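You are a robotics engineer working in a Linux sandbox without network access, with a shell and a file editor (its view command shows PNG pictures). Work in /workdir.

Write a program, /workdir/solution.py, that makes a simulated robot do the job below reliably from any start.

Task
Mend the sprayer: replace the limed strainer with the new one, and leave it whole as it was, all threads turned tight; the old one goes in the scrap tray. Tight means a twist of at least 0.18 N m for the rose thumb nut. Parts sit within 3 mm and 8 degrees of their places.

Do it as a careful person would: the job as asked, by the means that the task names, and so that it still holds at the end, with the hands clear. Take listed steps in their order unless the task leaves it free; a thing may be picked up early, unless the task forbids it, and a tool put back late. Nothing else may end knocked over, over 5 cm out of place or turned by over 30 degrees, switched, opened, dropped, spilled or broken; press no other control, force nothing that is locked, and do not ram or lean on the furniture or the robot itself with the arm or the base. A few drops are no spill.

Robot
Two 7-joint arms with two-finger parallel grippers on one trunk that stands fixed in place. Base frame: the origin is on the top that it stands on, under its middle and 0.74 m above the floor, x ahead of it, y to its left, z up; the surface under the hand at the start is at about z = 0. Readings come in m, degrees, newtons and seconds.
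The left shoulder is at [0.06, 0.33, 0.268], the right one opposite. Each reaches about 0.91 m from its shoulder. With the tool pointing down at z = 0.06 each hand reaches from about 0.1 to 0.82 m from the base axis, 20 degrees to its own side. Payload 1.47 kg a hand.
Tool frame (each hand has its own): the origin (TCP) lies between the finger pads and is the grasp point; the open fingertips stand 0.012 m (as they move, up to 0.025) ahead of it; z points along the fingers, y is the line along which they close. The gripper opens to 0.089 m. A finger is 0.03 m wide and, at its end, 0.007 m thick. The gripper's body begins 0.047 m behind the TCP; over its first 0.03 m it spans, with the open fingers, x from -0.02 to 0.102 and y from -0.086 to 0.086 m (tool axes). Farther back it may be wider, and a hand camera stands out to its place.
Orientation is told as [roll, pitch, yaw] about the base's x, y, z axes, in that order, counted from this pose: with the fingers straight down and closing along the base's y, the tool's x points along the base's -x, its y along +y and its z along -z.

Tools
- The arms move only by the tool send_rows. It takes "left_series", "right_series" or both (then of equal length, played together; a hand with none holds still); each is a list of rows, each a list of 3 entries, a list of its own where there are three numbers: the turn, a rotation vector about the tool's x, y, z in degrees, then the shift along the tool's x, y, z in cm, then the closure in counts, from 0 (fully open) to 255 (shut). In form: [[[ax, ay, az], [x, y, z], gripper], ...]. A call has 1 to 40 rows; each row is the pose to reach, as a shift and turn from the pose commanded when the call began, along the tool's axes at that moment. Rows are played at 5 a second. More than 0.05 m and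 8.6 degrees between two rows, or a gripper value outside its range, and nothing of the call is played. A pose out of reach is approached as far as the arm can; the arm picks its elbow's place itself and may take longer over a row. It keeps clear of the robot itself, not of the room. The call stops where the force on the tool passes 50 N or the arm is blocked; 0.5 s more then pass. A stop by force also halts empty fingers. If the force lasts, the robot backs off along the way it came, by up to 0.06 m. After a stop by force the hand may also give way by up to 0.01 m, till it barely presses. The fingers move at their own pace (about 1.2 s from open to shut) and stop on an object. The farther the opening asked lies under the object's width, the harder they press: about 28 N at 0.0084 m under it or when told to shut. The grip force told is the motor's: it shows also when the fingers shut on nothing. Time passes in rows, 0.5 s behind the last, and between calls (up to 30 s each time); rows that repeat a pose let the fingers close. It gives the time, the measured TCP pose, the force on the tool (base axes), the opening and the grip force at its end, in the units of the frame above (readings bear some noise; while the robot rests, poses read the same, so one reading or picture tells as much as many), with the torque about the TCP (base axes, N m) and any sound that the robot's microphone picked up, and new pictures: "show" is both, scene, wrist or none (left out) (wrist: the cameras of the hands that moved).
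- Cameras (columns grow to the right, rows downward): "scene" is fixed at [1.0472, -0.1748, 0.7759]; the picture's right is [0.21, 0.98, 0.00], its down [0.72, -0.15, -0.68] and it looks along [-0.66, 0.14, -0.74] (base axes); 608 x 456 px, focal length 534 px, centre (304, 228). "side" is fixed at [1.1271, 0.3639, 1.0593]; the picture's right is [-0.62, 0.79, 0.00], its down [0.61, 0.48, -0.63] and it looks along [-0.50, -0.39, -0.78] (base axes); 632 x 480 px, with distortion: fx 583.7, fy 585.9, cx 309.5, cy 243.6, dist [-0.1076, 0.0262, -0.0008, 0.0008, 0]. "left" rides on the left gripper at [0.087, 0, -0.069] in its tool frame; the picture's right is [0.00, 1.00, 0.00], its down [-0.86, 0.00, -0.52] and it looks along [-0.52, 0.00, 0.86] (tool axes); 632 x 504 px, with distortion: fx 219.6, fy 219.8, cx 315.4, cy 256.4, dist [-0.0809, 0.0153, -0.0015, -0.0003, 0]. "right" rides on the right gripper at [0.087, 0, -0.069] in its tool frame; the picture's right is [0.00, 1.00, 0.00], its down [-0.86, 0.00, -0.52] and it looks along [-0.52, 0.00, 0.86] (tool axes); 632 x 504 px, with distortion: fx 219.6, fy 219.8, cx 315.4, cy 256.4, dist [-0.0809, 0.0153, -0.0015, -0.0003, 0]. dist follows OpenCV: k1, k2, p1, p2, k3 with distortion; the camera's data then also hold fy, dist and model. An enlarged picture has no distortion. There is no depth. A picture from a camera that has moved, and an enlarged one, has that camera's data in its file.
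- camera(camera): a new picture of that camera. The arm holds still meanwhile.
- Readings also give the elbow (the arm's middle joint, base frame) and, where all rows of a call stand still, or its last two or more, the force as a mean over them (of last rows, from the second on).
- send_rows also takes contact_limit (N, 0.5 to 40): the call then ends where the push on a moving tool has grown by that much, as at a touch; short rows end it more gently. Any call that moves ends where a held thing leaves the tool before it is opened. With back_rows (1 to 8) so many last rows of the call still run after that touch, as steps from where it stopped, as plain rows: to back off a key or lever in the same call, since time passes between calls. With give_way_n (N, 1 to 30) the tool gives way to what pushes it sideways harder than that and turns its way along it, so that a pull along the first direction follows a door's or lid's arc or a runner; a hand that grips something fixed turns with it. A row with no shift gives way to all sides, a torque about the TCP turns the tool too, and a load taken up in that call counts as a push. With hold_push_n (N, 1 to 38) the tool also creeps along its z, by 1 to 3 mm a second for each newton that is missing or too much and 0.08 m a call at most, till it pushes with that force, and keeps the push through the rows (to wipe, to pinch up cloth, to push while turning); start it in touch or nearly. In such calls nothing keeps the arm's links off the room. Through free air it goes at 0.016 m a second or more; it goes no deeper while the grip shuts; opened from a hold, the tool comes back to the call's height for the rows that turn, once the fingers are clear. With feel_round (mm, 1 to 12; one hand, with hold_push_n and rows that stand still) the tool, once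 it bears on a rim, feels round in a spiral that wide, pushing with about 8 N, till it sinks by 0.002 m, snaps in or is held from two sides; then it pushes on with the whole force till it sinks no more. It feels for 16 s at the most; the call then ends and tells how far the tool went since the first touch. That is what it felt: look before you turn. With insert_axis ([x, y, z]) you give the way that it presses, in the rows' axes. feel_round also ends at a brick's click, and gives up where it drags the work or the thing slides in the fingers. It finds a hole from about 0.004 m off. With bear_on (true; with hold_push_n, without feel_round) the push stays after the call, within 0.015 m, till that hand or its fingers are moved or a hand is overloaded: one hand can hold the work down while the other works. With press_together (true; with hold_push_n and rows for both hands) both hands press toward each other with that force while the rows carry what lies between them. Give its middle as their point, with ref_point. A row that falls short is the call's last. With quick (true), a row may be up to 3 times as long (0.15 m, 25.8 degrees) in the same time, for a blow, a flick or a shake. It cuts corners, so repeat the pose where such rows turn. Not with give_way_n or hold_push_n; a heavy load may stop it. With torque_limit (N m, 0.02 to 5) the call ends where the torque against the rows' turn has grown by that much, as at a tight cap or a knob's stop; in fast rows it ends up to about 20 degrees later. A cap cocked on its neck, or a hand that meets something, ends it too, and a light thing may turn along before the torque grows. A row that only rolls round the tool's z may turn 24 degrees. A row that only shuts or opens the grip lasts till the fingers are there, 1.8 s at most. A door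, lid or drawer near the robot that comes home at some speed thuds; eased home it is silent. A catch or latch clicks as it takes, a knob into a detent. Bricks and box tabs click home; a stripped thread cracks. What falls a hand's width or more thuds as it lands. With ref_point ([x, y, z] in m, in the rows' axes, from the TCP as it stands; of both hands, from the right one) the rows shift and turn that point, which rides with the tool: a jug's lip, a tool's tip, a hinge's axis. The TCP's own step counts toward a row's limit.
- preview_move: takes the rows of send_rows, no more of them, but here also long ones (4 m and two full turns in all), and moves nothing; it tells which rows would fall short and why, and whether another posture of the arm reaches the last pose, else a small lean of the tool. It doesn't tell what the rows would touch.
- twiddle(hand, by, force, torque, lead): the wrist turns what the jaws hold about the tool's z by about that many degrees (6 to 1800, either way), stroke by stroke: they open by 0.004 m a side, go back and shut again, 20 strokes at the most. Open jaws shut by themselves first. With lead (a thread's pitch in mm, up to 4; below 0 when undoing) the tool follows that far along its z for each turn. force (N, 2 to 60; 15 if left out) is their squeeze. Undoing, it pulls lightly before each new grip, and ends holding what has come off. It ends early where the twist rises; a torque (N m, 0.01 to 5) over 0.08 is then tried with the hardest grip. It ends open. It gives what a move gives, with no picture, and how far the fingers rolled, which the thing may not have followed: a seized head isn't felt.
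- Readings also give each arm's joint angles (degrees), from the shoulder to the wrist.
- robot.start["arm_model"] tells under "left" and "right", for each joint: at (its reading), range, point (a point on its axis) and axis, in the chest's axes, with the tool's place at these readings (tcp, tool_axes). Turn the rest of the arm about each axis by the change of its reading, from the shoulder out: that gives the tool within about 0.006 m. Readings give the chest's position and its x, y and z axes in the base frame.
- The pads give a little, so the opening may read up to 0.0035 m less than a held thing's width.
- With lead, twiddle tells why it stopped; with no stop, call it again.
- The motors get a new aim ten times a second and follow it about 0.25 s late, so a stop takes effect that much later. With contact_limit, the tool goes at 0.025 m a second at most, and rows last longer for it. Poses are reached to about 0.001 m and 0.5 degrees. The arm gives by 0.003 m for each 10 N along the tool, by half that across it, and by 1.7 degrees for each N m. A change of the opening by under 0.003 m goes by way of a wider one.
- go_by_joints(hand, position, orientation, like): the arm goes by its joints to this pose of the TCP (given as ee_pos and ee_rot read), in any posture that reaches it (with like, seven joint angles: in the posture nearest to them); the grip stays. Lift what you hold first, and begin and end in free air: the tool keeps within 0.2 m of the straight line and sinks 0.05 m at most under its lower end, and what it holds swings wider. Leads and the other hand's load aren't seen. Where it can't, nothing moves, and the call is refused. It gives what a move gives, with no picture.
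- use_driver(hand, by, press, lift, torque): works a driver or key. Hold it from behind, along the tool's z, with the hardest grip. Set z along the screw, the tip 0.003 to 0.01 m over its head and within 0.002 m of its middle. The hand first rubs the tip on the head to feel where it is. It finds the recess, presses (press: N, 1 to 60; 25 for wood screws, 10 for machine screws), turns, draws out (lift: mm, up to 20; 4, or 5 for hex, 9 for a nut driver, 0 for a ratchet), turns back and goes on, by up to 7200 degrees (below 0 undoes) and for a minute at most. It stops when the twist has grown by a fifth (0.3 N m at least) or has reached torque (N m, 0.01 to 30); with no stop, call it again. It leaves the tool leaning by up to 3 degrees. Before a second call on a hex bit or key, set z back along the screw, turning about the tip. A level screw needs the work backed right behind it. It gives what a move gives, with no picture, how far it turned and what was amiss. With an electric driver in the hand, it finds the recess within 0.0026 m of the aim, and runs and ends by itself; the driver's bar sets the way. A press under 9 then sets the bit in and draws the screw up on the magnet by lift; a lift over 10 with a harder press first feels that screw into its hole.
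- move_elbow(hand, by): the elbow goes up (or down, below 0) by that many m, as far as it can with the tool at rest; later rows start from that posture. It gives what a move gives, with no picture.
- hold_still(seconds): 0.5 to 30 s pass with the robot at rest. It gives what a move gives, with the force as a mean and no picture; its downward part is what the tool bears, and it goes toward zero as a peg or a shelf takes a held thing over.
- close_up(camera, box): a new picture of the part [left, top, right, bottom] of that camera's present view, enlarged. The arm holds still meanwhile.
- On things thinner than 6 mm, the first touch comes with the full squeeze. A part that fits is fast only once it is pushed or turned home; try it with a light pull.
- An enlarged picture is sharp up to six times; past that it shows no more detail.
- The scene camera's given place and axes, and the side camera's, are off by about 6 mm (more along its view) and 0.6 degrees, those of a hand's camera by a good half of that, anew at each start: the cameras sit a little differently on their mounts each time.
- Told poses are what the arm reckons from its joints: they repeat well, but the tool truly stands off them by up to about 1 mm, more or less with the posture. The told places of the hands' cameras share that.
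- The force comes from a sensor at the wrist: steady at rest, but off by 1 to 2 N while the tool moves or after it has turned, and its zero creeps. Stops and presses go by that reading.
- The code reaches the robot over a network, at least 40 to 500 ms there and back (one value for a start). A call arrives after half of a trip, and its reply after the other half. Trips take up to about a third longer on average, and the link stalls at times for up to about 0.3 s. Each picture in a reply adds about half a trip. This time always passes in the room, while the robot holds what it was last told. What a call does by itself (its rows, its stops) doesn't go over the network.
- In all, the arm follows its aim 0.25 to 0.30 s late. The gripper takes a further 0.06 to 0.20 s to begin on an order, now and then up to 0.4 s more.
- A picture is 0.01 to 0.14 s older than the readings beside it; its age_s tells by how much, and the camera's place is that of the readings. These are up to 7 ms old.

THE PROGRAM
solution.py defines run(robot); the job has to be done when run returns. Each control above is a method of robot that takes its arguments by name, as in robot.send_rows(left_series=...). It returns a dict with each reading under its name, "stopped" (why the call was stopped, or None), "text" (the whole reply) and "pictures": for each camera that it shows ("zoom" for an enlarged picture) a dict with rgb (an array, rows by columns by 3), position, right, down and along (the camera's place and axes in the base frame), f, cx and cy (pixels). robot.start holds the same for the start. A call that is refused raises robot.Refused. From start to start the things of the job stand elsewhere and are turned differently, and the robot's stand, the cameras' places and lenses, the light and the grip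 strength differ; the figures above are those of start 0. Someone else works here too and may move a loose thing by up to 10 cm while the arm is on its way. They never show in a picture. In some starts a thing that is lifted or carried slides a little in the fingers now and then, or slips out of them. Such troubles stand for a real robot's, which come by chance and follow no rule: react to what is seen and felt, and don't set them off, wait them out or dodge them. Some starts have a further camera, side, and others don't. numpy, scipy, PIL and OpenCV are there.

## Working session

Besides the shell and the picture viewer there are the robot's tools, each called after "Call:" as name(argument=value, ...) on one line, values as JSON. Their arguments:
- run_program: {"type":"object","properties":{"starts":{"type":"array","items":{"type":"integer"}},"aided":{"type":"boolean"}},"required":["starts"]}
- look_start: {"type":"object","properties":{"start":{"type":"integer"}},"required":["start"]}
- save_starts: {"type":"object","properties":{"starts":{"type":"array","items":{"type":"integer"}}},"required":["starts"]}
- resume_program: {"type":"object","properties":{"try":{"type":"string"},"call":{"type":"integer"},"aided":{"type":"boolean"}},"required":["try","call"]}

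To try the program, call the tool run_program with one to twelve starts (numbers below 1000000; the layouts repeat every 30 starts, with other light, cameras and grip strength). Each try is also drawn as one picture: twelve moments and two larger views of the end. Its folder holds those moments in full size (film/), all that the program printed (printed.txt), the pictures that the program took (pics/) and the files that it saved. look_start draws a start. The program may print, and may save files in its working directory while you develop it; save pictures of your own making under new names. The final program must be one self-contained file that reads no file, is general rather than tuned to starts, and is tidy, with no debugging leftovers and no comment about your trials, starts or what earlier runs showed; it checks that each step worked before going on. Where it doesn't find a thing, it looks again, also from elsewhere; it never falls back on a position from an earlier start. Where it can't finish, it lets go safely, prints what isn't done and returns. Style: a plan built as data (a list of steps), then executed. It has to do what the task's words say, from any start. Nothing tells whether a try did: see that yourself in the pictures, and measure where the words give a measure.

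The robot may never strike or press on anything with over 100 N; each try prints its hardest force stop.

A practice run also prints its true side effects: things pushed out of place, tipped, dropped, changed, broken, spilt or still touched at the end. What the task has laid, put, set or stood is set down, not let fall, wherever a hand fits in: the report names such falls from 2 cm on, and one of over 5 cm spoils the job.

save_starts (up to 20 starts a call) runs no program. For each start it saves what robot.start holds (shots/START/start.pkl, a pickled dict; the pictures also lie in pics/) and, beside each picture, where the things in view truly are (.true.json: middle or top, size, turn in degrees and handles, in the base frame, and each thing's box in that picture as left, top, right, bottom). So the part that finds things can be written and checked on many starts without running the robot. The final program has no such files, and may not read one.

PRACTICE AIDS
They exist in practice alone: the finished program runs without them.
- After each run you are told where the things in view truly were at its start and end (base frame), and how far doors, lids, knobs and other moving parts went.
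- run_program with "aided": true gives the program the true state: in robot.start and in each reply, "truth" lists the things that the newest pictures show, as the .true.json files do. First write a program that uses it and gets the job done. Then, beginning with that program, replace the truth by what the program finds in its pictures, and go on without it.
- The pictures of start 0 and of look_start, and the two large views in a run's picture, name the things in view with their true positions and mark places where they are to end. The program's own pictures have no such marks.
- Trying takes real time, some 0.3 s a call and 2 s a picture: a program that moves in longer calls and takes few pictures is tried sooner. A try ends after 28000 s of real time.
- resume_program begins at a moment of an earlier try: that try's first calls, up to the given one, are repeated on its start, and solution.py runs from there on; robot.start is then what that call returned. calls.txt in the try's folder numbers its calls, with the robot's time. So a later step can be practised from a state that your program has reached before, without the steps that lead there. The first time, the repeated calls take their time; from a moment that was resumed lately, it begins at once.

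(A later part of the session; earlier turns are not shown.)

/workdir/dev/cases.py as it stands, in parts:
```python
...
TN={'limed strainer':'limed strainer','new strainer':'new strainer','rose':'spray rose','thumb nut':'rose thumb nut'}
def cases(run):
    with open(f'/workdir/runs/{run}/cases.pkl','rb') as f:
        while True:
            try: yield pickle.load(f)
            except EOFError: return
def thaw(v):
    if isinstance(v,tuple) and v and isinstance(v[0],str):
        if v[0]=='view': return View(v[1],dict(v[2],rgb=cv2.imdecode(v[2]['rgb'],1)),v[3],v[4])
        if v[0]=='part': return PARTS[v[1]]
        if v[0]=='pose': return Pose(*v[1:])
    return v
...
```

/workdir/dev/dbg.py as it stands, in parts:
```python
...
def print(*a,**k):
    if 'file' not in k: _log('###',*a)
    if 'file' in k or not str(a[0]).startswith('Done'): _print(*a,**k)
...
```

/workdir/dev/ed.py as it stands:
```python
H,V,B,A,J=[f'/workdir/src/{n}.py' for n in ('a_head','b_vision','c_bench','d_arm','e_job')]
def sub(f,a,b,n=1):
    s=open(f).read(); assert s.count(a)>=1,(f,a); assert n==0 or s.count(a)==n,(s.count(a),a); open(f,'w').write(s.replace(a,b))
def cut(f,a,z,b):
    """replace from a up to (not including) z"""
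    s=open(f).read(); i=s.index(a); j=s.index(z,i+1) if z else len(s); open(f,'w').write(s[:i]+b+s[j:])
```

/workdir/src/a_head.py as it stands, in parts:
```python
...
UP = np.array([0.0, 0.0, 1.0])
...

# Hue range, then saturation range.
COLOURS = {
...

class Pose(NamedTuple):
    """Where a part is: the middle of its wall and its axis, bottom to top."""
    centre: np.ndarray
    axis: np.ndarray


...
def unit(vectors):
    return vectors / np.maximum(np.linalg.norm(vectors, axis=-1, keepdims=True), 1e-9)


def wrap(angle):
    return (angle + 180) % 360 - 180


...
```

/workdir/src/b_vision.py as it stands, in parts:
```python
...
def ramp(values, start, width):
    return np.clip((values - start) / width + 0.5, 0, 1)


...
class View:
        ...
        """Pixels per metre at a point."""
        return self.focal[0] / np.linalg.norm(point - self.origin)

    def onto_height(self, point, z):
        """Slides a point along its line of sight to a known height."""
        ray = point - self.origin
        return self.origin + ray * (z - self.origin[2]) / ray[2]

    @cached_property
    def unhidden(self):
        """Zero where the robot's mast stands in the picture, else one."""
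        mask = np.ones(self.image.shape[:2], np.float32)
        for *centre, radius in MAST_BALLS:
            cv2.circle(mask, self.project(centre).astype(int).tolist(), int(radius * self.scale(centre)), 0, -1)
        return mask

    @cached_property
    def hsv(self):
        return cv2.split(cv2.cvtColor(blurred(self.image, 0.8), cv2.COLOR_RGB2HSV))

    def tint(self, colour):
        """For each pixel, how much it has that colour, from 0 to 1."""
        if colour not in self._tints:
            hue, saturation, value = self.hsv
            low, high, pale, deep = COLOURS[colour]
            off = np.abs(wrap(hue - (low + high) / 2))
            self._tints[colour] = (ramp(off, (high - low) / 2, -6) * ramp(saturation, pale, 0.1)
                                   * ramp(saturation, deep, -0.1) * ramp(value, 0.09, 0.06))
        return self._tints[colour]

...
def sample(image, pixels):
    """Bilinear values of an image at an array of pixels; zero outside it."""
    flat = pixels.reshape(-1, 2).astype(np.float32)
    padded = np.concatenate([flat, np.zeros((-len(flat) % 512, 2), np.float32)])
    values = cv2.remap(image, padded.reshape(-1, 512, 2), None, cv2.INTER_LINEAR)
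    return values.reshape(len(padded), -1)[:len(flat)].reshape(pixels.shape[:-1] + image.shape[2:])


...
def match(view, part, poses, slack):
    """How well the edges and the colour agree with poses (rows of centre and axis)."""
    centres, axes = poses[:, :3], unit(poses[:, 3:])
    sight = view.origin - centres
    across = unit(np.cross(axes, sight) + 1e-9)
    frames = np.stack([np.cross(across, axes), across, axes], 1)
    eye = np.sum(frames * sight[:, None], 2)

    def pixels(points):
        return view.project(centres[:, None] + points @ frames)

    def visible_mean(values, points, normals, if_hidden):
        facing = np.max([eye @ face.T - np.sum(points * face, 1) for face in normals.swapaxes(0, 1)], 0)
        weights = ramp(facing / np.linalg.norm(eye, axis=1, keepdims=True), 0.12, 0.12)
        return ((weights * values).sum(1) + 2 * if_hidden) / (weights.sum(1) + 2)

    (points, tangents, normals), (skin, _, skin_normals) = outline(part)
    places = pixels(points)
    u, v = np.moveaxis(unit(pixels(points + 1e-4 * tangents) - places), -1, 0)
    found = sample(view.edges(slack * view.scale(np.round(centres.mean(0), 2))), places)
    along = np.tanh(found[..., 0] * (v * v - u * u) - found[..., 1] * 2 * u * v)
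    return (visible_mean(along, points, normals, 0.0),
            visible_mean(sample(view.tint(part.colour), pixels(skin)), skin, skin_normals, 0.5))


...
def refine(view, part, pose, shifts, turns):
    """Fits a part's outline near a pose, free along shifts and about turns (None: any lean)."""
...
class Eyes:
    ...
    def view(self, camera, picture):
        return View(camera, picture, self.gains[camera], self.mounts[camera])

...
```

```bash
cd /workdir && grep -n "###" runs/013_start6/log.txt | head; W=230 ./lg 013_start6 95 135
```

```text
12:[6 8.7] ### Done: find the things on the bench.
35:[27 34.0] ### Done: measure the sprayer.
115:[88 150.0] ### Done: undo the thumb nut and lay it aside.
146:[112 177.2] ### Setback while trying to lift the rose off and lay it aside: the rose did not come down on its place.
165:[126 189.3] ### Setback while trying to lift the rose off and lay it aside: the rose did not come down on its place.
186:[140 201.9] ### Setback while trying to lift the rose off and lay it aside: the rose did not come down on its place.
205:[154 214.4] ### Setback while trying to lift the rose off and lay it aside: the rose did not come down on its place.
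222:[168 226.6] ### Setback while trying to lift the rose off and lay it aside: the rose did not come down on its place.
247:[186 246.5] ### Not done: lift the rose off and lay it aside; put the limed strainer in the scrap tray; put the new strainer on the stud; put the rose back; put the thumb nut back; run the thumb nut down its thread; turn the thumb nut tight.
248:[186 246.5] ### cpu 21
[95 159.0] r 14 contact=4 [.1048 -.1467 .1076] [.2 15.2 32.4] F [.2 .0 .0] Mz .0 w .0744 .1
[96 160.4] r 1 [.1049 -.1467 .1077] [.3 15.2 32.4] F [.1 -.1 .4] Mz .0 w .0571 25.1
[97 163.8] r 14 contact=10 [.1056 -.1462 .1756] [.2 15.1 32.4] F [.0 .0 -.7] Mz .0 w .0569 25.8
[97 163.8] TRUTH {spray rose: ([.1 -.15 .148] 0 -1.0)}
[98 165.0] r hold [.1056 -.1463 .1753] [.2 15.2 32.4] F [.0 .0 -.6] Mz .0 w .0569 25.4
[98 165.0] TRUTH {spray rose: ([.1 -.15 .147] 0 -1.0)}
[99 165.0] fit_held right rose -> Fit([ .0998 -.1499 .1474] [ 0. -0. 1.] e=.38 c=.13) .2s
[99 165.0] inspect_load -> False ([ .0016 -0. .0172] [ .2622 0. -.965 ]) .3s
[102 165.0] spot_tray -> True (.1803 .1568 118.0) .8s
[104 169.0] r 8 [.2662 -.0277 .0772] [.3 15.3 11.8] F [.3 .0 -.8] Mz .0 w .0569 26.0
[104 169.0] TRUTH {spray rose: ([.259 -.029 .05] 1 -21.0)}
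[105 169.9] r move hand=right by=.3 [.2658 -.0282 .0773] [.3 15.3 11.8] F [.3 .1 -.7] Mz .01 w .0569 25.4 right hand out of reach approached as far as the arm can: row 1
[105 169.9] TRUTH {spray rose: ([.259 -.03 .05] 1 -21.0)}
[106 171.1] r hold [.2658 -.0282 .0773] [.3 15.3 11.8] F [.5 .1 -.7] Mz .0 w .0569 25.4
[107 171.1] fit_held right rose -> Fit([ .2588 -.0294 .0493] [ .01 -0. 1. ] e=.37 c=.12) .3s
[107 171.1] inspect_load -> False ([ .0016 -0. .0172] [ .2622 0. -.965 ]) .3s
[108 173.5] r 7 contact=3 [.2654 -.0285 .0445] [.2 15.4 11.3] F [-.1 .0 -.6] Mz .0 w .0569 25.7
[108 173.5] TRUTH {spray rose: ([.258 -.03 .017] 1 -22.0)}
[109 174.6] r 11 contact=3 [.2655 -.0283 .0445] [.3 15.3 11.3] F [.0 .2 .2] Mz .0 w .0569 25.8 STOP2
[110 175.8] r hold [.2655 -.0283 .0445] [.3 15.3 11.3] F [.0 .2 .0] Mz .01 w .0569 25.6
[111 175.8] fit_held right rose -> Fit([ .2584 -.0296 .0165] [ .02 -0. 1. ] e=.40 c=.06) .3s
[111 175.8] inspect_load -> False ([ .0016 -0. .0172] [ .2622 0. -.965 ]) .3s
[112 177.2] r 2 [.2658 -.0281 .0779] [.2 15.3 11.3] F [.0 .1 -.9] Mz .01 w .0569 25.5
[112 177.2] TRUTH {spray rose: ([.259 -.029 .05] 1 -22.0)}
[112 177.2] ### Setback while trying to lift the rose off and lay it aside: the rose did not come down on its place.
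[113 178.4] r hold [.2656 -.028 .0776] [.2 15.4 11.3] F [.1 -.1 -.9] Mz -.01 w .0569 26.1
[113 178.4] TRUTH {spray rose: ([.258 -.029 .05] 1 -22.0)}
[116 178.4] spot_tray -> True (.1803 .1568 118.0) 1.2s
[118 181.1] r 1 [.2656 -.028 .0776] [.2 15.4 11.3] F [.1 .0 -.9] Mz .0 w .0569 25.2
[119 182.0] r move hand=right by=.3 [.2656 -.028 .0776] [.2 15.4 11.3] F [.0 .0 -.8] Mz .0 w .0569 25.7 right hand out of reach approached as far as the arm can: row 1
[120 183.2] r hold [.2656 -.028 .0776] [.3 15.4 11.3] F [-.1 .0 -.9] Mz .0 w .0569 25.7
[121 183.2] fit_held right rose -> Fit([ .2587 -.0292 .0497] [ .01 -0. 1. ] e=.37 c=.12) .3s
[121 183.2] inspect_load -> False ([ .0016 -0. .0172] [ .2622 0. -.965 ]) .3s
[122 185.6] r 7 contact=3 [.2646 -.0288 .0447] [.2 15.4 11.3] F [.1 -.1 -.7] Mz .0 w .0569 25.2
[122 185.6] TRUTH {spray rose: ([.258 -.03 .017] 1 -22.0)}
[123 186.7] r 11 contact=3 [.2655 -.0276 .0442] [.2 15.3 11.3] F [.1 -.1 .2] Mz .0 w .0569 25.9 STOP3
[123 186.7] TRUTH {spray rose: ([.259 -.029 .017] 1 -22.0)}
[124 187.9] r hold [.2651 -.0282 .0445] [.3 15.3 11.3] F [.2 .1 .1] Mz -.01 w .0569 26.0
[124 187.9] TRUTH {spray rose: ([.258 -.03 .017] 1 -22.0)}
[125 187.9] fit_held right rose -> Fit([ .258 -.0295 .0166] [ .01 -0. 1. ] e=.40 c=.07) .3s
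[125 187.9] inspect_load -> False ([ .0016 -0. .0172] [ .2622 0. -.965 ]) .3s
[126 189.3] r 2 [.2658 -.029 .0775] [.2 15.3 11.3] F [.1 .1 -1.1] Mz .0 w .0569 25.6
[126 189.3] TRUTH {spray rose: ([.259 -.03 .05] 1 -22.0)}
[126 189.3] ### Setback while trying to lift the rose off and lay it aside: the rose did not come down on its place.
[127 190.5] r hold [.2657 -.0286 .0784] [.3 15.4 11.3] F [-.1 .1 -1.1] Mz -.01 w .0569 25.6
[127 190.5] TRUTH {spray rose: ([.259 -.03 .051] 1 -22.0)}
[130 190.5] spot_tray -> True (.18 .1568 118.0) 1.3s
[132 193.4] r 1 [.2856 -.0087 .0771] [-.2 15.0 10.7] F [-.1 -.1 -.9] Mz -.01 w .0569 25.7
[132 193.4] TRUTH {spray rose: ([.279 -.01 .05] 1 -22.0)}
[133 194.3] r move hand=right by=.3 [.2852 -.0086 .0774] [-.1 15.0 10.7] F [-.1 .1 -.7] Mz .0 w .0569 25.8 right hand out of reach approached as far as the arm can: row 1
[133 194.3] TRUTH {spray rose: ([.278 -.01 .05] 1 -22.0)}
[134 195.5] r hold [.2852 -.0086 .0774] [-.1 15.0 10.7] F [.0 .1 -.7] Mz .0 w .0569 25.2
[135 195.5] fit_held right rose -> Fit([ .2785 -.0098 .0494] [.01 0. 1. ] e=.37 c=.12) .3s
[135 195.5] inspect_load -> False ([ .0016 -0. .0172] [ .2622 0. -.965 ]) .3s
```

View /workdir/runs/013_start6/film.png

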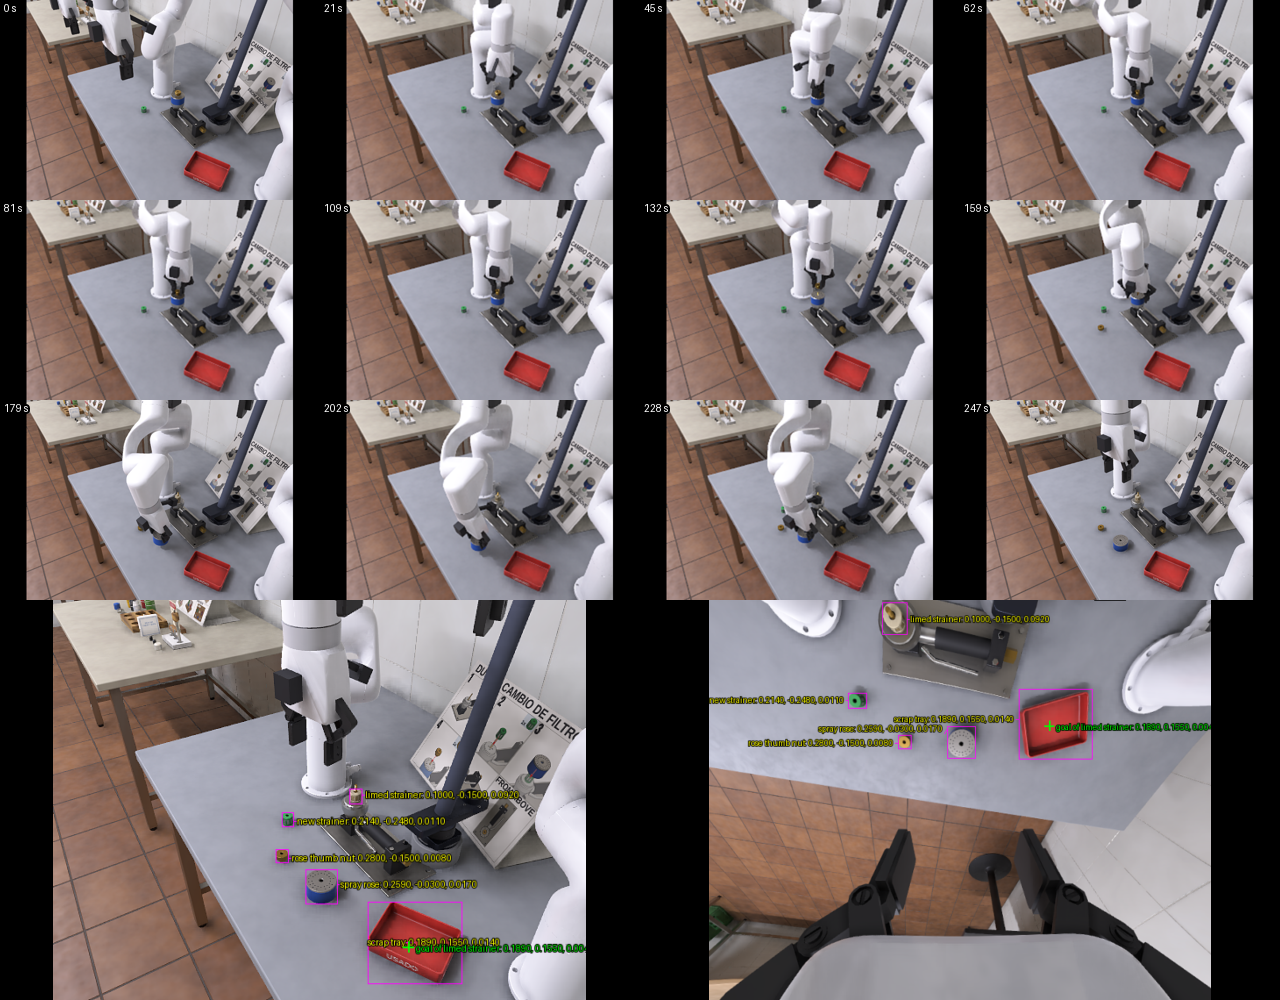

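```bash
cd /workdir && python3 dev/cases.py 013_start6:99,107,111 ; W=200 ./lg 013_start6 88 96; grep -h "fit_.* rose" runs/01[0-3]*/log.txt | sed 's/.*\] \(fit_[a-z]*\) \([a-z]*\) rose.* e=\(.*\) c=\(.*\)).*/\1 \2 \3 \4/' | sort -k4 -n | head -50
```

```text
013_start6 99 fit_held rose Fit(pose=Pose(centre=array([ 0.0998, -0.1499,  0.1474]), axis=array([ 0.0018, -0.0028,  1.    ])), edge=0.3761679219716056, colour=0.1277316441721626) ([0.1, -0.15, 0.147], 0, -1.0)
013_start6 107 fit_held rose Fit(pose=Pose(centre=array([ 0.2588, -0.0294,  0.0493]), axis=array([ 0.013 , -0.0025,  0.9999])), edge=0.3732569418295843, colour=0.11808252052663398) ([0.259, -0.03, 0.05], 1, -21.0)
013_start6 111 fit_held rose Fit(pose=Pose(centre=array([ 0.2584, -0.0296,  0.0165]), axis=array([ 0.0183, -0.0015,  0.9998])), edge=0.40414630650022954, colour=0.058248530134446176) ([0.258, -0.03, 0.017], 1, -22.0)
[88 150.0] fit_resting right thumb nut -> Fit([ .2798 -.1502 .0105] [0. 0. 1.] e=.50 c=.44) .1s
[88 150.0] ### Done: undo the thumb nut and lay it aside.
[90 152.3] r 7 [.1181 -.1388 .1652] [-.2 14.7 32.3] F [-.8 -.4 -.2] Mz .0 w .0744 .1
[91 153.3] r move hand=right by=.3 [.1183 -.1387 .1652] [-.2 14.9 32.2] F [-.7 -.4 -.2] Mz .0 w .0744 .0 right hand out of reach approached as far as the arm can: row 1
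[91 153.3] hover_for rose -> (212.5444 15) .0s
[92 154.5] r hold [.1183 -.1387 .1652] [-.2 14.9 32.2] F [-.8 -.4 -.2] Mz .01 w .0744 .0
[93 154.5] fit_upright right rose -> Fit([ .0998 -.15 .0915] [0. 0. 1.] e=.37 c=.27) .1s
[94 155.5] r 1 [.1183 -.1387 .1652] [-.2 14.9 32.2] F [-.8 -.4 -.2] Mz .01 w .0744 .0
[95 159.0] r 14 contact=4 [.1048 -.1467 .1076] [.2 15.2 32.4] F [.2 .0 .0] Mz .0 w .0744 .1
[96 160.4] r 1 [.1049 -.1467 .1077] [.3 15.2 32.4] F [.1 -.1 .4] Mz .0 w .0571 25.1
fit_held right 0.40 0.06
fit_held right 0.40 0.07
fit_held right 0.40 0.07
fit_held right 0.40 0.07
fit_held right 0.39 0.08
fit_held right 0.40 0.08
fit_part left 0.44 0.08
fit_held right 0.36 0.09
fit_held right 0.40 0.09
fit_held right 0.36 0.10
fit_held right 0.40 0.10
fit_held right 0.37 0.11
fit_held right 0.35 0.12
fit_held right 0.37 0.12
fit_held right 0.37 0.12
fit_held right 0.37 0.12
fit_resting right 0.41 0.12
fit_resting right 0.41 0.12
fit_held right 0.37 0.13
fit_held right 0.38 0.13
fit_part left 0.41 0.13
fit_part left 0.43 0.13
fit_part right 0.38 0.15
fit_part left 0.35 0.16
fit_part left 0.41 0.16
fit_part left 0.43 0.16
fit_part right 0.40 0.16
fit_held right 0.35 0.19
fit_held right 0.35 0.20
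fit_part right 0.41 0.20
fit_part right 0.41 0.20
fit_part left 0.43 0.24
fit_upright right 0.36 0.27
fit_upright right 0.37 0.27
fit_part right 0.36 0.29
fit_part right 0.40 0.31
fit_upright right 0.36 0.31
fit_part left 0.45 0.33
fit_part right 0.43 0.39
fit_part right 0.41 0.41
fit_resting left 0.51 0.41
fit_part right 0.39 0.42
fit_resting left 0.49 0.42
fit_part right 0.39 0.43
fit_resting left 0.48 0.43
fit_resting left 0.49 0.43
fit_upright left 0.47 0.44
fit_resting right 0.49 0.45
fit_upright right 0.40 0.45
fit_part left 0.39 0.46
```

View /workdir/pics/m.png

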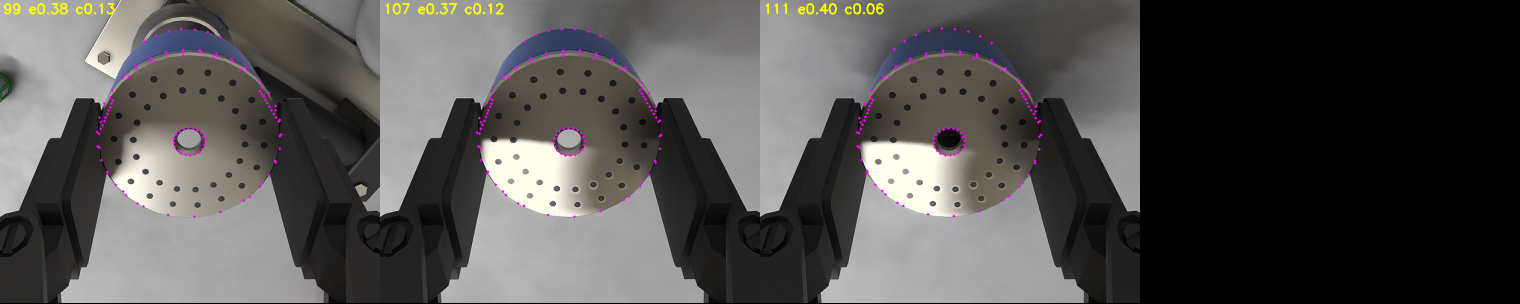

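```bash
cd /workdir && cat dev/t_cases.py dev/t_false.py; sed -n 1,40p dev/cases.py; for p in "thumb nut" "new strainer" "limed strainer"; do echo "== $p"; grep -h "fit_.* $p" runs/00[78]*/log.txt runs/01[0-3]*/log.txt | sed 's/.*\] \(fit_[a-z]*\) \([a-z]*\) .* e=\(.*\) c=\(.*\)).*/\1 \2 \3 \4/' | awk '$3>0.27' | sort -k4 -n | head -8; done
```

```text
import sys,time; runs=sys.argv[1:]; sys.argv=['x']
__name__='m'
exec(open('dev/cases.py').read())
import collections
st=collections.defaultdict(list)
for run in runs:
  for c in cases(run):
    a=[thaw(v) for v in c['args']]; part=a[1]
    if part is STUD or not np.any(c['args'][0][4]): continue
    t=time.time(); fit=globals()[c['f']](*a); t=time.time()-t
    tr=c['truth'].get(TN[part.name])
    mid=fit.pose.centre-(part.height/2-part.waist)*fit.pose.axis
    err=np.linalg.norm(mid-tr[0])*1000; terr=abs(angle_between(fit.pose.axis,UP)-tr[1])
    st[c['f'],part.name].append((fit.edge,fit.colour,err,t))
    if err>1.8 or terr>4 or not fit.good: print(run,c['n'],c['f'],part.name,'e%.2f c%.2f err %.1f tilt %.0f'%(fit.edge,fit.colour,err,terr),mid,tr)
for k,v in st.items():
    v=np.array(v); print(k,len(v),'edge',v[:,0].min().round(2),v[:,0].mean().round(2),'col',v[:,1].min().round(2),'err',v[:,2].mean().round(1),v[:,2].max().round(1),'t',v[:,3].max().round(1))
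import sys,time; runs=sys.argv[1:]; sys.argv=['x']
__name__='m'
exec(open('/workdir/dev/cases.py').read())
import collections
st=collections.defaultdict(list)
for run in runs:
  for k,c in enumerate(cases(run)):
    if k%2: continue
    a=[thaw(v) for v in c['args']]; view,part=a[:2]
    if part is STUD or not np.any(c['args'][0][4]): continue
    tr=np.array(c['truth'][TN[part.name]][0])
    for other in (OLD,NEW,ROSE,NUT):
        if other is part: continue
        fit=fit_resting(view,other,tr,0.02,max(tr[2]-part.height/2,0))
        if np.linalg.norm(fit.pose.centre-c['truth'].get(TN[other.name],[[9,9,9]])[0])<0.012: continue
        st[other.name,part.name].append((round(fit.edge,2),round(fit.colour,2),run[-2:],c['n']))
for k,v in st.items():
    print(k,len(v),'max any',max(v),'max coloured',max([x for x in v if x[1]>0.15],default=None))
import sys,pickle,glob
exec(''.join(open(f'/workdir/src/{n}.py').read() for n in ('a_head','b_vision','c_bench','d_arm','e_job')))
np.set_printoptions(precision=4,suppress=True,linewidth=200)
PARTS={p.name:p for p in (OLD,NEW,ROSE,NUT,STUD)}
TN={'limed strainer':'limed strainer','new strainer':'new strainer','rose':'spray rose','thumb nut':'rose thumb nut'}
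def cases(run):
    with open(f'/workdir/runs/{run}/cases.pkl','rb') as f:
        while True:
            try: yield pickle.load(f)
            except EOFError: return
def thaw(v):
    if isinstance(v,tuple) and v and isinstance(v[0],str):
        if v[0]=='view': return View(v[1],dict(v[2],rgb=cv2.imdecode(v[2]['rgb'],1)),v[3],v[4])
        if v[0]=='part': return PARTS[v[1]]
        if v[0]=='pose': return Pose(*v[1:])
    return v
def draw(view,part=None,pose=None,label=''):
    im=np.ascontiguousarray(np.clip(view.image*255,0,255).astype(np.uint8))
    if pose is not None:
        sight=view.origin-pose.centre; rise=sight@pose.axis; near=unit(sight-rise*pose.axis)
        F=np.stack([near,np.cross(pose.axis,near),pose.axis])
        P,_,N=outline(part)[0]; P=P[np.sum(unit(F@sight-P)[:,None]*N,2).max(1)>0.12]
        for p in view.project(pose.centre+P@F): cv2.circle(im,tuple(int(round(v)) for v in p),2,(255,0,255),-1)
    cv2.putText(im,label,(5,22),0,0.75,(255,255,0),2)
    return im
def sheet(ims,cols=4,w=380,out='/workdir/pics/m.png'):
    h=int(w*0.8); rows=-(-len(ims)//cols); S=np.zeros((rows*h,cols*w,3),np.uint8)
    for k,im in enumerate(ims):
        s=min(w/im.shape[1],h/im.shape[0]); r=cv2.resize(im,(int(im.shape[1]*s),int(im.shape[0]*s)),interpolation=cv2.INTER_AREA)
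        S[k//cols*h:k//cols*h+r.shape[0],k%cols*w:k%cols*w+r.shape[1]]=r
    cv2.imwrite(out,S[...,::-1])
if __name__=='__main__':
    ims=[]
    for spec in sys.argv[1:]:
        run,ns=spec.split(':'); ns=[int(n) for n in ns.split(',')]
        for c in cases(run):
            if c['n'] in ns:
                a=[thaw(v) for v in c['args']]
                try: fit=globals()[c['f']](*a)
                except Exception as e: print('ERR',e); ims.append(draw(a[0],label=str(c['n']))); continue
== thumb nut
fit_part right 0.46 0.36
fit_part right 0.50 0.37
fit_resting right 0.50 0.37
fit_part right 0.53 0.39
fit_part right 0.42 0.40
fit_part right 0.55 0.40
fit_resting right 0.50 0.44
fit_resting right 0.50 0.44
== new strainer
fit_held right 0.49 0.25
fit_held right 0.42 0.26
fit_upright left 0.36 0.26
fit_held left 0.42 0.28
fit_part right 0.47 0.28
fit_resting right 0.47 0.28
fit_held right 0.44 0.29
fit_held left 0.42 0.30
== limed strainer
fit_resting left 0.43 0.46
fit_resting right 0.45 0.46
fit_held right 0.36 0.47
fit_resting right 0.44 0.47
fit_resting right 0.48 0.47
fit_held left 0.35 0.48
fit_resting right 0.41 0.48
fit_held right 0.36 0.49
```

```bash
cd /workdir && python3 - <<'E'
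exec(open('dev/ed.py').read())
cut(H,'# Hue range, then','\n\nclass Pose','''# Hue range; least saturation where a surface glances and where it faces the camera; greatest saturation.
COLOURS = {
    "green": (100, 170, 0.25, 0.35, 2.0),
    "blue": (203, 245, 0.28, 0.48, 2.0),
    "red": (-20, 11, 0.45, 0.45, 2.0),
    "brass": (29, 62, 0.42, 0.42, 2.0),
    "beige": (28, 70, 0.15, 0.15, 0.55),
}
''')
cut(V,'    def tint(self, colour):','\n    @cached_property\n    def _edge_field','''    def tint(self, colour, glancing=False):
        """For each pixel, how much it has that colour, from 0 to 1."""
        if (colour, glancing) not in self._tints:
            hue, saturation, value = self.hsv
            low, high, faint, pale, deep = COLOURS[colour]
            self._tints[colour, glancing] = (
                ramp(np.abs(wrap(hue - (low + high) / 2)), (high - low) / 2, -6) * ramp(value, 0.09, 0.06)
                * ramp(saturation, faint if glancing else pale, 0.1) * ramp(saturation, deep, -0.1))
        return self._tints[colour, glancing]
''')
sub(V,'''            visible_mean(sample(view.tint(part.colour), pixels(skin)), skin, skin_normals, 0.5))''',
'''            visible_mean(sample(view.tint(part.colour, glancing=True), pixels(skin)), skin, skin_normals, 0.5))''')
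E
nproc; ls runs; (python3 dev/t_cases.py 013_start6 013_start5 013_start10 013_start11 013_start12 013_start18 > /tmp/tc1.txt &  python3 dev/t_cases.py 012_start6 012_start7 012_start8 012_start9 012_start19 012_start14 010_start2 010_start15 010_start17 010_start13 > /tmp/tc2.txt & python3 dev/t_false.py 013_start6 013_start5 > /tmp/tf1.txt & python3 dev/t_false.py 013_start10 013_start12 > /tmp/tf2.txt; wait); cat /tmp/tc1.txt /tmp/tc2.txt /tmp/tf1.txt /tmp/tf2.txt
```

```text
2
002_start0
003_start0
004_start0
005_start0
006_start0
007_start0
008_start1
008_start16
008_start2
008_start3
008_start4
008_start6
009_start0
010_start13
010_start15
010_start17
010_start2
010_start6
010_start7
011_start6
012_start14
012_start19
012_start6
012_start7
012_start8
012_start9
013_start10
013_start11
013_start12
013_start18
013_start5
013_start6
013_start5 72 fit_held thumb nut e0.44 c0.91 err 2.8 tilt 0 [0.5996 0.0481 0.1494] ([0.599, 0.049, 0.152], 0, 2.0)
013_start5 80 fit_held thumb nut e0.49 c0.88 err 2.2 tilt 0 [0.4792 0.1912 0.053 ] ([0.479, 0.192, 0.055], 0, 11.0)
013_start5 84 fit_held thumb nut e0.48 c0.90 err 2.0 tilt 0 [0.4793 0.1912 0.0061] ([0.479, 0.192, 0.008], 0, 11.0)
013_start5 133 fit_held limed strainer e0.38 c0.97 err 2.3 tilt 0 [0.2918 0.1818 0.0596] ([0.293, 0.183, 0.061], 0, 63.0)
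013_start5 193 fit_resting thumb nut e0.08 c0.03 err 30.9 tilt 90 [0.4977 0.2174 0.0127] ([0.49, 0.247, 0.008], 0, 11.0)
013_start5 216 fit_upright thumb nut e0.35 c0.85 err 1.9 tilt 0 [0.5996 0.0518 0.1225] ([0.6, 0.05, 0.122], 0, -6.0)
013_start10 73 fit_held thumb nut e0.46 c0.84 err 3.4 tilt 0 [0.501  0.047  0.1484] ([0.5, 0.049, 0.151], 0, -1.0)
013_start10 81 fit_held thumb nut e0.46 c0.84 err 3.0 tilt 0 [0.6203 0.0903 0.0529] ([0.619, 0.092, 0.055], 0, 8.0)
013_start10 85 fit_held thumb nut e0.45 c0.87 err 3.3 tilt 0 [0.6207 0.0903 0.0058] ([0.619, 0.092, 0.008], 0, 8.0)
013_start10 110 fit_held rose e0.48 c0.96 err 2.0 tilt 0 [0.4997 0.2101 0.0151] ([0.499, 0.21, 0.017], 0, 108.0)
013_start10 156 fit_held new strainer e0.45 c0.80 err 2.7 tilt 0 [0.6662 0.2228 0.0388] ([0.665, 0.224, 0.041], 0, 54.0)
013_start10 160 fit_held new strainer e0.44 c0.85 err 3.6 tilt 0 [0.5006 0.05   0.152 ] ([0.5, 0.052, 0.155], 0, 32.0)
013_start11 73 fit_held thumb nut e0.43 c0.83 err 2.7 tilt 1 [0.5998 0.0481 0.1491] ([0.6, 0.05, 0.151], 0, 1.0)
013_start11 81 fit_held thumb nut e0.44 c0.83 err 2.4 tilt 1 [0.5993 0.1896 0.052 ] ([0.599, 0.191, 0.054], 1, 14.0)
013_start11 154 fit_held new strainer e0.48 c0.80 err 3.1 tilt 0 [0.7054 0.0367 0.0389] ([0.705, 0.039, 0.041], 0, -179.0)
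013_start11 158 fit_held new strainer e0.48 c0.80 err 2.3 tilt 0 [0.5998 0.0504 0.1513] ([0.6, 0.052, 0.153], 0, 178.0)
013_start11 162 fit_upright new strainer e0.12 c0.42 err 25.7 tilt 0 [0.6006 0.0451 0.092 ] ([0.599, 0.051, 0.117], 0, 178.0)
013_start12 73 fit_held thumb nut e0.45 c0.85 err 2.2 tilt 0 [ 0.5013 -0.0505  0.1483] ([0.5, -0.05, 0.15], 0, -179.0)
013_start12 169 fit_held new strainer e0.50 c0.67 err 2.2 tilt 0 [ 0.3844 -0.0235  0.0394] ([0.384, -0.022, 0.041], 0, 175.0)
013_start12 173 fit_held new strainer e0.49 c0.51 err 2.5 tilt 0 [ 0.4996 -0.0506  0.1522] ([0.499, -0.049, 0.154], 0, 164.0)
013_start12 177 fit_upright new strainer e0.16 c0.02 err 41.6 tilt 0 [ 0.4877 -0.0406  0.092 ] ([0.5, -0.048, 0.131], 0, 164.0)
013_start18 153 fit_held new strainer e0.42 c0.70 err 2.3 tilt 0 [ 0.4187 -0.1822  0.0392] ([0.418, -0.181, 0.041], 0, -39.0)
013_start18 158 fit_held new strainer e0.38 c0.75 err 2.8 tilt 0 [ 0.3999 -0.0497  0.152 ] ([0.398, -0.049, 0.154], 0, -23.0)
013_start18 162 fit_upright new strainer e0.11 c0.02 err 40.3 tilt 0 [ 0.3857 -0.0516  0.092 ] ([0.399, -0.049, 0.13], 0, -23.0)
('fit_part', 'thumb nut') 26 edge 0.44 0.49 col 0.82 err 0.6 1.3 t 0.3
('fit_held', 'thumb nut') 29 edge 0.38 0.44 col 0.49 err 1.3 3.4 t 1.1
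('fit_resting', 'thumb nut') 14 edge 0.08 0.47 col 0.03 err 2.7 30.9 t 3.7
('fit_upright', 'rose') 16 edge 0.29 0.41 col 0.52 err 0.8 1.7 t 0.3
('fit_held', 'rose') 38 edge 0.36 0.41 col 0.83 err 0.8 2.0 t 0.9
('fit_resting', 'rose') 10 edge 0.44 0.47 col 0.86 err 0.7 1.3 t 0.3
('fit_upright', 'limed strainer') 5 edge 0.37 0.4 col 0.84 err 0.5 1.0 t 0.3
('fit_held', 'limed strainer') 15 edge 0.28 0.34 col 0.47 err 1.0 2.3 t 1.3
('fit_resting', 'limed strainer') 5 edge 0.45 0.47 col 0.47 err 0.7 1.0 t 0.3
('fit_resting', 'new strainer') 6 edge 0.45 0.47 col 0.86 err 0.8 1.4 t 0.2
('fit_held', 'new strainer') 10 edge 0.38 0.45 col 0.51 err 2.4 3.6 t 1.0
('fit_upright', 'new strainer') 13 edge 0.11 0.32 col 0.02 err 8.9 41.6 t 0.3
('fit_upright', 'thumb nut') 10 edge 0.28 0.39 col 0.79 err 1.0 1.9 t 0.2
012_start7 107 fit_held rose e0.46 c0.95 err 1.8 tilt 0 [0.48   0.2094 0.0616] ([0.479, 0.21, 0.063], 0, 101.0)
012_start7 125 fit_held limed strainer e0.34 c0.94 err 2.3 tilt 1 [0.6005 0.049  0.1519] ([0.6, 0.05, 0.154], 0, 90.0)
012_start7 134 fit_held limed strainer e0.37 c0.94 err 2.0 tilt 0 [0.2752 0.1398 0.0604] ([0.275, 0.141, 0.062], 0, 76.0)
012_start7 138 fit_held limed strainer e0.40 c0.81 err 2.4 tilt 0 [0.2757 0.1398 0.013 ] ([0.275, 0.141, 0.015], 0, 76.0)
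012_start7 153 fit_held new strainer e0.49 c0.80 err 2.7 tilt 0 [0.6899 0.0805 0.0387] ([0.69, 0.082, 0.041], 0, 128.0)
012_start7 157 fit_held new strainer e0.47 c0.83 err 2.7 tilt 1 [0.5994 0.0496 0.1518] ([0.6, 0.051, 0.154], 1, 121.0)
012_start8 72 fit_held thumb nut e0.47 c0.89 err 2.3 tilt 0 [ 0.1781 -0.1063  0.1491] ([0.177, -0.107, 0.151], 0, 131.0)
012_start8 79 fit_held thumb nut e0.47 c0.86 err 2.0 tilt 0 [0.1568 0.0329 0.0526] ([0.156, 0.034, 0.054], 0, 76.0)
012_start8 83 fit_held thumb nut e0.48 c0.89 err 2.1 tilt 0 [0.1571 0.0333 0.0063] ([0.156, 0.034, 0.008], 0, 76.0)
012_start8 104 fit_held rose e0.44 c0.96 err 2.1 tilt 0 [0.1172 0.1322 0.0596] ([0.116, 0.133, 0.061], 0, -107.0)
012_start8 108 fit_held rose e0.45 c0.96 err 2.1 tilt 0 [0.1171 0.1329 0.0156] ([0.116, 0.134, 0.017], 0, -107.0)
012_start8 147 fit_held new strainer e0.40 c0.85 err 2.5 tilt 0 [ 0.259  -0.0408  0.0393] ([0.259, -0.039, 0.041], 0, 50.0)
012_start8 151 fit_held new strainer e0.39 c0.78 err 2.4 tilt 0 [ 0.1767 -0.1066  0.1514] ([0.176, -0.105, 0.153], 0, 57.0)
012_start8 155 fit_upright new strainer e0.13 c0.09 err 39.5 tilt 0 [ 0.1854 -0.0998  0.092 ] ([0.176, -0.105, 0.13], 0, 57.0)
012_start8 197 fit_held thumb nut e0.42 c0.84 err 3.1 tilt 1 [0.157  0.0321 0.0357] ([0.156, 0.034, 0.038], 0, 76.0)
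012_start8 201 fit_held thumb nut e0.41 c0.80 err 3.8 tilt 1 [ 0.1761 -0.1063  0.1481] ([0.176, -0.104, 0.151], 1, 63.0)
012_start8 205 fit_upright thumb nut e0.26 c0.88 err 9.8 tilt 1 [ 0.1775 -0.1101  0.1225] ([0.176, -0.103, 0.129], 1, 63.0)
012_start9 137 fit_held limed strainer e0.39 c0.55 err 1.8 tilt 0 [ 0.2485 -0.4389  0.014 ] ([0.25, -0.439, 0.015], 0, 17.0)
012_start9 153 fit_held new strainer e0.44 c0.76 err 2.9 tilt 0 [ 0.0751 -0.091   0.0391] ([0.076, -0.089, 0.041], 0, -94.0)
012_start9 157 fit_held new strainer e0.44 c0.79 err 2.5 tilt 0 [ 0.2496 -0.1502  0.1513] ([0.251, -0.149, 0.153], 0, -136.0)
012_start9 161 fit_upright new strainer e0.12 c0.13 err 40.2 tilt 0 [ 0.2556 -0.1578  0.092 ] ([0.251, -0.149, 0.131], 0, -136.0)
012_start19 75 fit_held thumb nut e0.43 c0.83 err 2.7 tilt 0 [ 0.176  -0.1079  0.1484] ([0.177, -0.106, 0.15], 0, 135.0)
012_start19 83 fit_held thumb nut e0.45 c0.84 err 2.8 tilt 1 [ 0.3365 -0.0868  0.0529] ([0.337, -0.085, 0.055], 1, 153.0)
012_start19 87 fit_held thumb nut e0.46 c0.84 err 2.3 tilt 1 [ 0.337  -0.0865  0.0062] ([0.337, -0.085, 0.008], 1, 153.0)
012_start19 179 fit_held new strainer e0.46 c0.75 err 2.3 tilt 0 [0.2448 0.0237 0.0395] ([0.245, 0.022, 0.041], 0, 179.0)
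012_start19 184 fit_held new strainer e0.43 c0.76 err 2.5 tilt 1 [ 0.1763 -0.1062  0.1523] ([0.176, -0.108, 0.154], 1, 151.0)
012_start19 188 fit_upright new strainer e0.16 c0.02 err 40.8 tilt 1 [ 0.1831 -0.1184  0.092 ] ([0.177, -0.108, 0.131], 1, 151.0)
012_start14 144 fit_resting new strainer e0.05 c0.03 err 70.5 tilt 90 [ 0.1176 -0.1083  0.012 ] ([0.167, -0.058, 0.011], 0, -57.0)
012_start14 159 fit_held new strainer e0.40 c0.78 err 2.0 tilt 0 [ 0.1672 -0.0589  0.0393] ([0.168, -0.058, 0.041], 0, -57.0)
012_start14 163 fit_held new strainer e0.39 c0.80 err 2.4 tilt 0 [ 0.2497 -0.1501  0.1519] ([0.25, -0.149, 0.154], 0, -82.0)
012_start14 167 fit_upright new strainer e0.02 c0.13 err 39.3 tilt 0 [ 0.2555 -0.1478  0.092 ] ([0.251, -0.149, 0.131], 0, -82.0)
010_start2 140 fit_held new strainer e0.44 c0.74 err 2.3 tilt 0 [ 0.2777 -0.0466  0.0396] ([0.276, -0.046, 0.041], 0, 39.0)
010_start2 144 fit_held new strainer e0.42 c0.73 err 2.4 tilt 0 [ 0.4003 -0.05    0.1522] ([0.399, -0.049, 0.154], 0, 26.0)
010_start2 148 fit_upright new strainer e0.10 c0.44 err 41.3 tilt 0 [ 0.4082 -0.0624  0.092 ] ([0.399, -0.049, 0.13], 0, 26.0)
010_start15 66 fit_held thumb nut e0.40 c0.83 err 3.1 tilt 0 [0.6004 0.0479 0.1488] ([0.6, 0.05, 0.151], 0, 2.0)
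010_start15 73 fit_held thumb nut e0.44 c0.81 err 2.7 tilt 1 [0.5999 0.1899 0.0526] ([0.599, 0.192, 0.054], 1, 15.0)
010_start15 77 fit_held thumb nut e0.43 c0.84 err 2.8 tilt 0 [0.6003 0.1893 0.0063] ([0.599, 0.191, 0.008], 0, 15.0)
010_start15 197 fit_upright rose e0.21 c0.93 err 4.2 tilt 0 [0.5991 0.0512 0.0915] ([0.601, 0.05, 0.095], 0, 90.0)
010_start17 125 fit_resting limed strainer e0.26 c0.30 err 210.1 tilt 51 [0.1804 0.1013 0.002 ] ([0.279, -0.084, 0.011], 0, 101.0)
010_start17 127 fit_resting limed strainer e0.25 c0.41 err 198.1 tilt 69 [0.12   0.0338 0.0017] ([0.279, -0.084, 0.011], 0, 101.0)
010_start17 139 fit_held limed strainer e0.28 c0.91 err 2.0 tilt 0 [ 0.2799 -0.0827  0.0408] ([0.279, -0.084, 0.042], 0, 101.0)
010_start17 148 fit_held limed strainer e0.33 c0.89 err 2.4 tilt 0 [ 0.0966 -0.1482  0.0604] ([0.098, -0.15, 0.061], 0, -162.0)
010_start17 152 fit_held limed strainer e0.23 c0.48 err 2.3 tilt 0 [ 0.0969 -0.1481  0.0144] ([0.098, -0.15, 0.015], 0, -162.0)
010_start13 66 fit_held thumb nut e0.47 c0.83 err 2.8 tilt 0 [ 0.2492 -0.1009  0.1482] ([0.25, -0.099, 0.15], 0, 86.0)
010_start13 73 fit_held thumb nut e0.47 c0.84 err 2.5 tilt 1 [0.2501 0.0208 0.053 ] ([0.251, 0.022, 0.055], 1, 93.0)
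010_start13 77 fit_held thumb nut e0.47 c0.83 err 2.8 tilt 1 [0.2504 0.0202 0.006 ] ([0.251, 0.022, 0.008], 1, 93.0)
010_start13 116 fit_held limed strainer e0.38 c0.98 err 2.0 tilt 0 [ 0.2493 -0.101   0.1524] ([0.25, -0.1, 0.154], 0, 180.0)
010_start13 159 fit_held limed strainer e0.39 c0.98 err 3.0 tilt 0 [ 0.2003 -0.3916  0.0618] ([0.199, -0.393, 0.064], 15, -14.0)
010_start13 163 fit_held limed strainer e0.41 c0.72 err 2.7 tilt 0 [ 0.1999 -0.3914  0.0155] ([0.199, -0.392, 0.018], 15, -14.0)
('fit_part', 'thumb nut') 46 edge 0.45 0.48 col 0.47 err 0.4 0.8 t 0.3
('fit_held', 'thumb nut') 48 edge 0.39 0.44 col 0.47 err 1.3 3.8 t 1.1
('fit_resting', 'thumb nut') 19 edge 0.47 0.49 col 0.45 err 0.4 0.9 t 0.3
('fit_upright', 'rose') 29 edge 0.21 0.41 col 0.57 err 0.9 4.2 t 0.2
('fit_held', 'rose') 49 edge 0.35 0.41 col 0.86 err 0.8 2.1 t 0.9
('fit_resting', 'rose') 21 edge 0.41 0.46 col 0.58 err 0.8 1.2 t 3.8
('fit_upright', 'limed strainer') 10 edge 0.36 0.39 col 0.87 err 0.3 0.7 t 0.3
('fit_held', 'limed strainer') 31 edge 0.23 0.35 col 0.48 err 1.1 3.0 t 1.3
('fit_resting', 'limed strainer') 14 edge 0.25 0.42 col 0.3 err 29.8 210.1 t 6.0
('fit_resting', 'new strainer') 14 edge 0.05 0.44 col 0.03 err 5.6 70.5 t 3.6
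('fit_held', 'new strainer') 27 edge 0.36 0.42 col 0.41 err 1.4 2.9 t 1.1
('fit_upright', 'new strainer') 23 edge 0.02 0.31 col 0.02 err 9.2 41.3 t 0.3
('fit_upright', 'thumb nut') 19 edge 0.26 0.41 col 0.59 err 1.2 9.8 t 0.2
('limed strainer', 'thumb nut') 12 max any (0.31, 0.15, 't6', 88) max coloured (0.3, 0.32, 't5', 267)
('new strainer', 'thumb nut') 12 max any (0.31, 0.02, 't6', 88) max coloured None
('rose', 'thumb nut') 12 max any (0.21, 0.03, 't5', 247) max coloured (0.14, 0.5, 't5', 202)
('limed strainer', 'rose') 12 max any (0.26, 0.25, 't5', 180) max coloured (0.26, 0.25, 't5', 180)
('new strainer', 'rose') 12 max any (0.26, 0.03, 't5', 180) max coloured None
('thumb nut', 'rose') 12 max any (0.26, 0.03, 't5', 170) max coloured (0.18, 0.27, 't5', 188)
('new strainer', 'limed strainer') 3 max any (0.49, 0.02, 't5', 141) max coloured None
('rose', 'limed strainer') 3 max any (0.15, 0.5, 't5', 141) max coloured (0.15, 0.5, 't5', 141)
('thumb nut', 'limed strainer') 3 max any (0.41, 0.07, 't5', 141) max coloured (0.29, 0.22, 't5', 118)
('limed strainer', 'new strainer') 2 max any (0.4, 0.02, 't5', 153) max coloured None
('rose', 'new strainer') 2 max any (0.13, 0.5, 't5', 161) max coloured (0.13, 0.5, 't5', 161)
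('thumb nut', 'new strainer') 2 max any (0.29, 0.28, 't5', 161) max coloured (0.29, 0.28, 't5', 161)
('limed strainer', 'thumb nut') 16 max any (0.33, 0.18, '12', 85) max coloured (0.33, 0.18, '12', 85)
('new strainer', 'thumb nut') 16 max any (0.33, 0.02, '12', 85) max coloured None
('rose', 'thumb nut') 16 max any (0.17, 0.23, '12', 85) max coloured (0.17, 0.23, '12', 85)
('limed strainer', 'rose') 10 max any (0.3, 0.03, '10', 178) max coloured (0.22, 0.43, '12', 127)
('new strainer', 'rose') 10 max any (0.34, 0.03, '12', 135) max coloured None
('thumb nut', 'rose') 10 max any (0.32, 0.03, '12', 199) max coloured (0.22, 0.36, '10', 186)
('new strainer', 'limed strainer') 5 max any (0.47, 0.02, '10', 141) max coloured None
('rose', 'limed strainer') 5 max any (0.13, 0.5, '10', 141) max coloured (0.13, 0.5, '10', 141)
('thumb nut', 'limed strainer') 5 max any (0.4, 0.02, '10', 141) max coloured (0.29, 0.16, '12', 145)
('limed strainer', 'new strainer') 6 max any (0.53, 0.02, '10', 150) max coloured None
('rose', 'new strainer') 6 max any (0.15, 0.03, '12', 163) max coloured (0.14, 0.5, '12', 173)
('thumb nut', 'new strainer') 6 max any (0.43, 0.02, '10', 150) max coloured None
```

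```bash
cd /workdir && cat > dev/t_bias.py <<'E'
import sys,time; runs=sys.argv[1:]; sys.argv=['x']
__name__='m'
exec(open('/workdir/dev/cases.py').read())
import collections
for run in runs:
  st=collections.defaultdict(list)
  for c in cases(run):
    if c['f'] not in('fit_held',): continue
    a=[thaw(v) for v in c['args']]; view,part,exp,axes=a
    tr=c['truth'].get(TN[part.name])
    if tr[1]>2: continue
    x,y,z=axes.T
    tc=np.array(tr[0])+(part.height/2-part.waist)*UP
    sight=unit(tc-view.origin)
    fit=refine(view,part,Pose(tc,UP),[np.cross(sight,y),y,3*sight],())
    d=fit.pose.centre-tc
    st[part.name].append((1000*d@sight,1000*d@np.cross(sight,y),1000*d@y,1000*(exp.centre-tc)@sight))
  print(run,*[f'| {k[:5]} {np.median(v,0).round(1)}' for k,v in st.items()])
E
python3 dev/t_bias.py 013_start6 013_start5 013_start10 013_start11 013_start12 013_start18 012_start7 012_start8 012_start9 012_start19 012_start14 010_start2 010_start15 010_start17 010_start13
```

```text
013_start6 | thumb [-0.3 -0.2 -0.3  0.4] | rose [ 0.9  0.1  0.2 -9.6]
013_start5 | thumb [ 1.8 -0.7 -0.1 -0.4] | rose [ 0.3 -1.1  0.1 -0.8] | limed [ 1.2 -0.3 -0.6  1.5] | new s [ 2.1 -1.  -0.5  0.1]
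013_start10 | thumb [ 3.  -0.1  0.8  0.5] | rose [ 1.5 -0.3  0.5  1.2] | limed [ 2.1 -0.1  0.4 -0.1] | new s [ 3.1 -0.4  0.2  1.6]
013_start11 | thumb [ 1.8 -0.2 -0.2  0. ] | rose [ 0.9 -0.3 -0.3  0. ] | limed [ 1.8  0.3 -0.9  0.2] | new s [ 2.6  0.  -0.6  1.5]
013_start12 | thumb [ 2.1 -0.1 -0.1  0.2] | rose [ 1.5 -0.1 -0.1  0.1] | limed [ 1.8  0.2 -0.6 -0.1] | new s [ 2.3 -0.1 -0.1  1.1]
013_start18 | thumb [1.5 0.  0.6 0.1] | rose [ 0.6 -0.4 -0.1  0. ] | limed [ 1.2 -0.3  0.4 -0.6] | new s [ 2.4 -0.2  0.2  1.2]
012_start7 | thumb [ 1.8 -0.3 -0.1 -0.1] | rose [ 1.2 -0.4  0.   0.3] | limed [ 1.8 -0.5  0.2  1.9] | new s [ 2.6 -0.4  0.3  1.5]
012_start8 | thumb [ 2.1 -0.3 -0.1  1.8] | rose [ 1.2 -0.  -0.   0.4] | limed [ 2.4  0.3 -0.1 -0. ] | new s [ 2.5  0.  -0.1  1.3]
012_start9 | thumb [ 1.2 -0.3 -0.   0.9] | rose [ 0.9 -0.5  0.2  0.1] | limed [ 1.8  0.1 -0.2  0.2] | new s [2.7 0.  0.1 1.7]
012_start19 | thumb [ 2.1 -0.1  0.   0.9] | rose [ 1.   0.  -0.3  0.4] | limed [ 2.1  0.1 -0.2  0.4] | new s [2.3 0.1 0.2 1.2]
012_start14 | thumb [ 1.2 -0.1  0.1  0.3] | rose [ 0.9  0.   0.2 -0. ] | limed [ 2.1 -0.   0.6  0.1] | new s [ 2.1 -0.6  0.1  1.1]
010_start2 | thumb [ 2.1 -0.2  0.8 -0.1] | rose [ 1.2 -0.3  1.  -0.1] | limed [ 2.1 -0.3  0.4 -0.4] | new s [2.4 0.1 0.5 1. ]
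010_start15 | thumb [ 2.1  0.   0.  -0.2] | rose [ 1.2 -0.   0.1  0.3] | limed [ 1.8 -0.3  0.2 -0.3] | new s [2.1 0.2 0.2 0.3]
010_start17 | thumb [ 2.4 -0.2 -0.3  0.3] | rose [ 0.6 -0.1 -0.1 -0.3] | limed [ 2.1  0.  -0.1  1.1] | new s [2.4 0.  0.  0.2]
010_start13 | thumb [ 2.4  0.3 -0.1  0.6] | rose [ 1.2 -0.2 -0.3  0.4] | limed [ 1.8 -0.2 -0.2 -0.3] | new s [ 2.4 -0.  -0.4  0.3]
```

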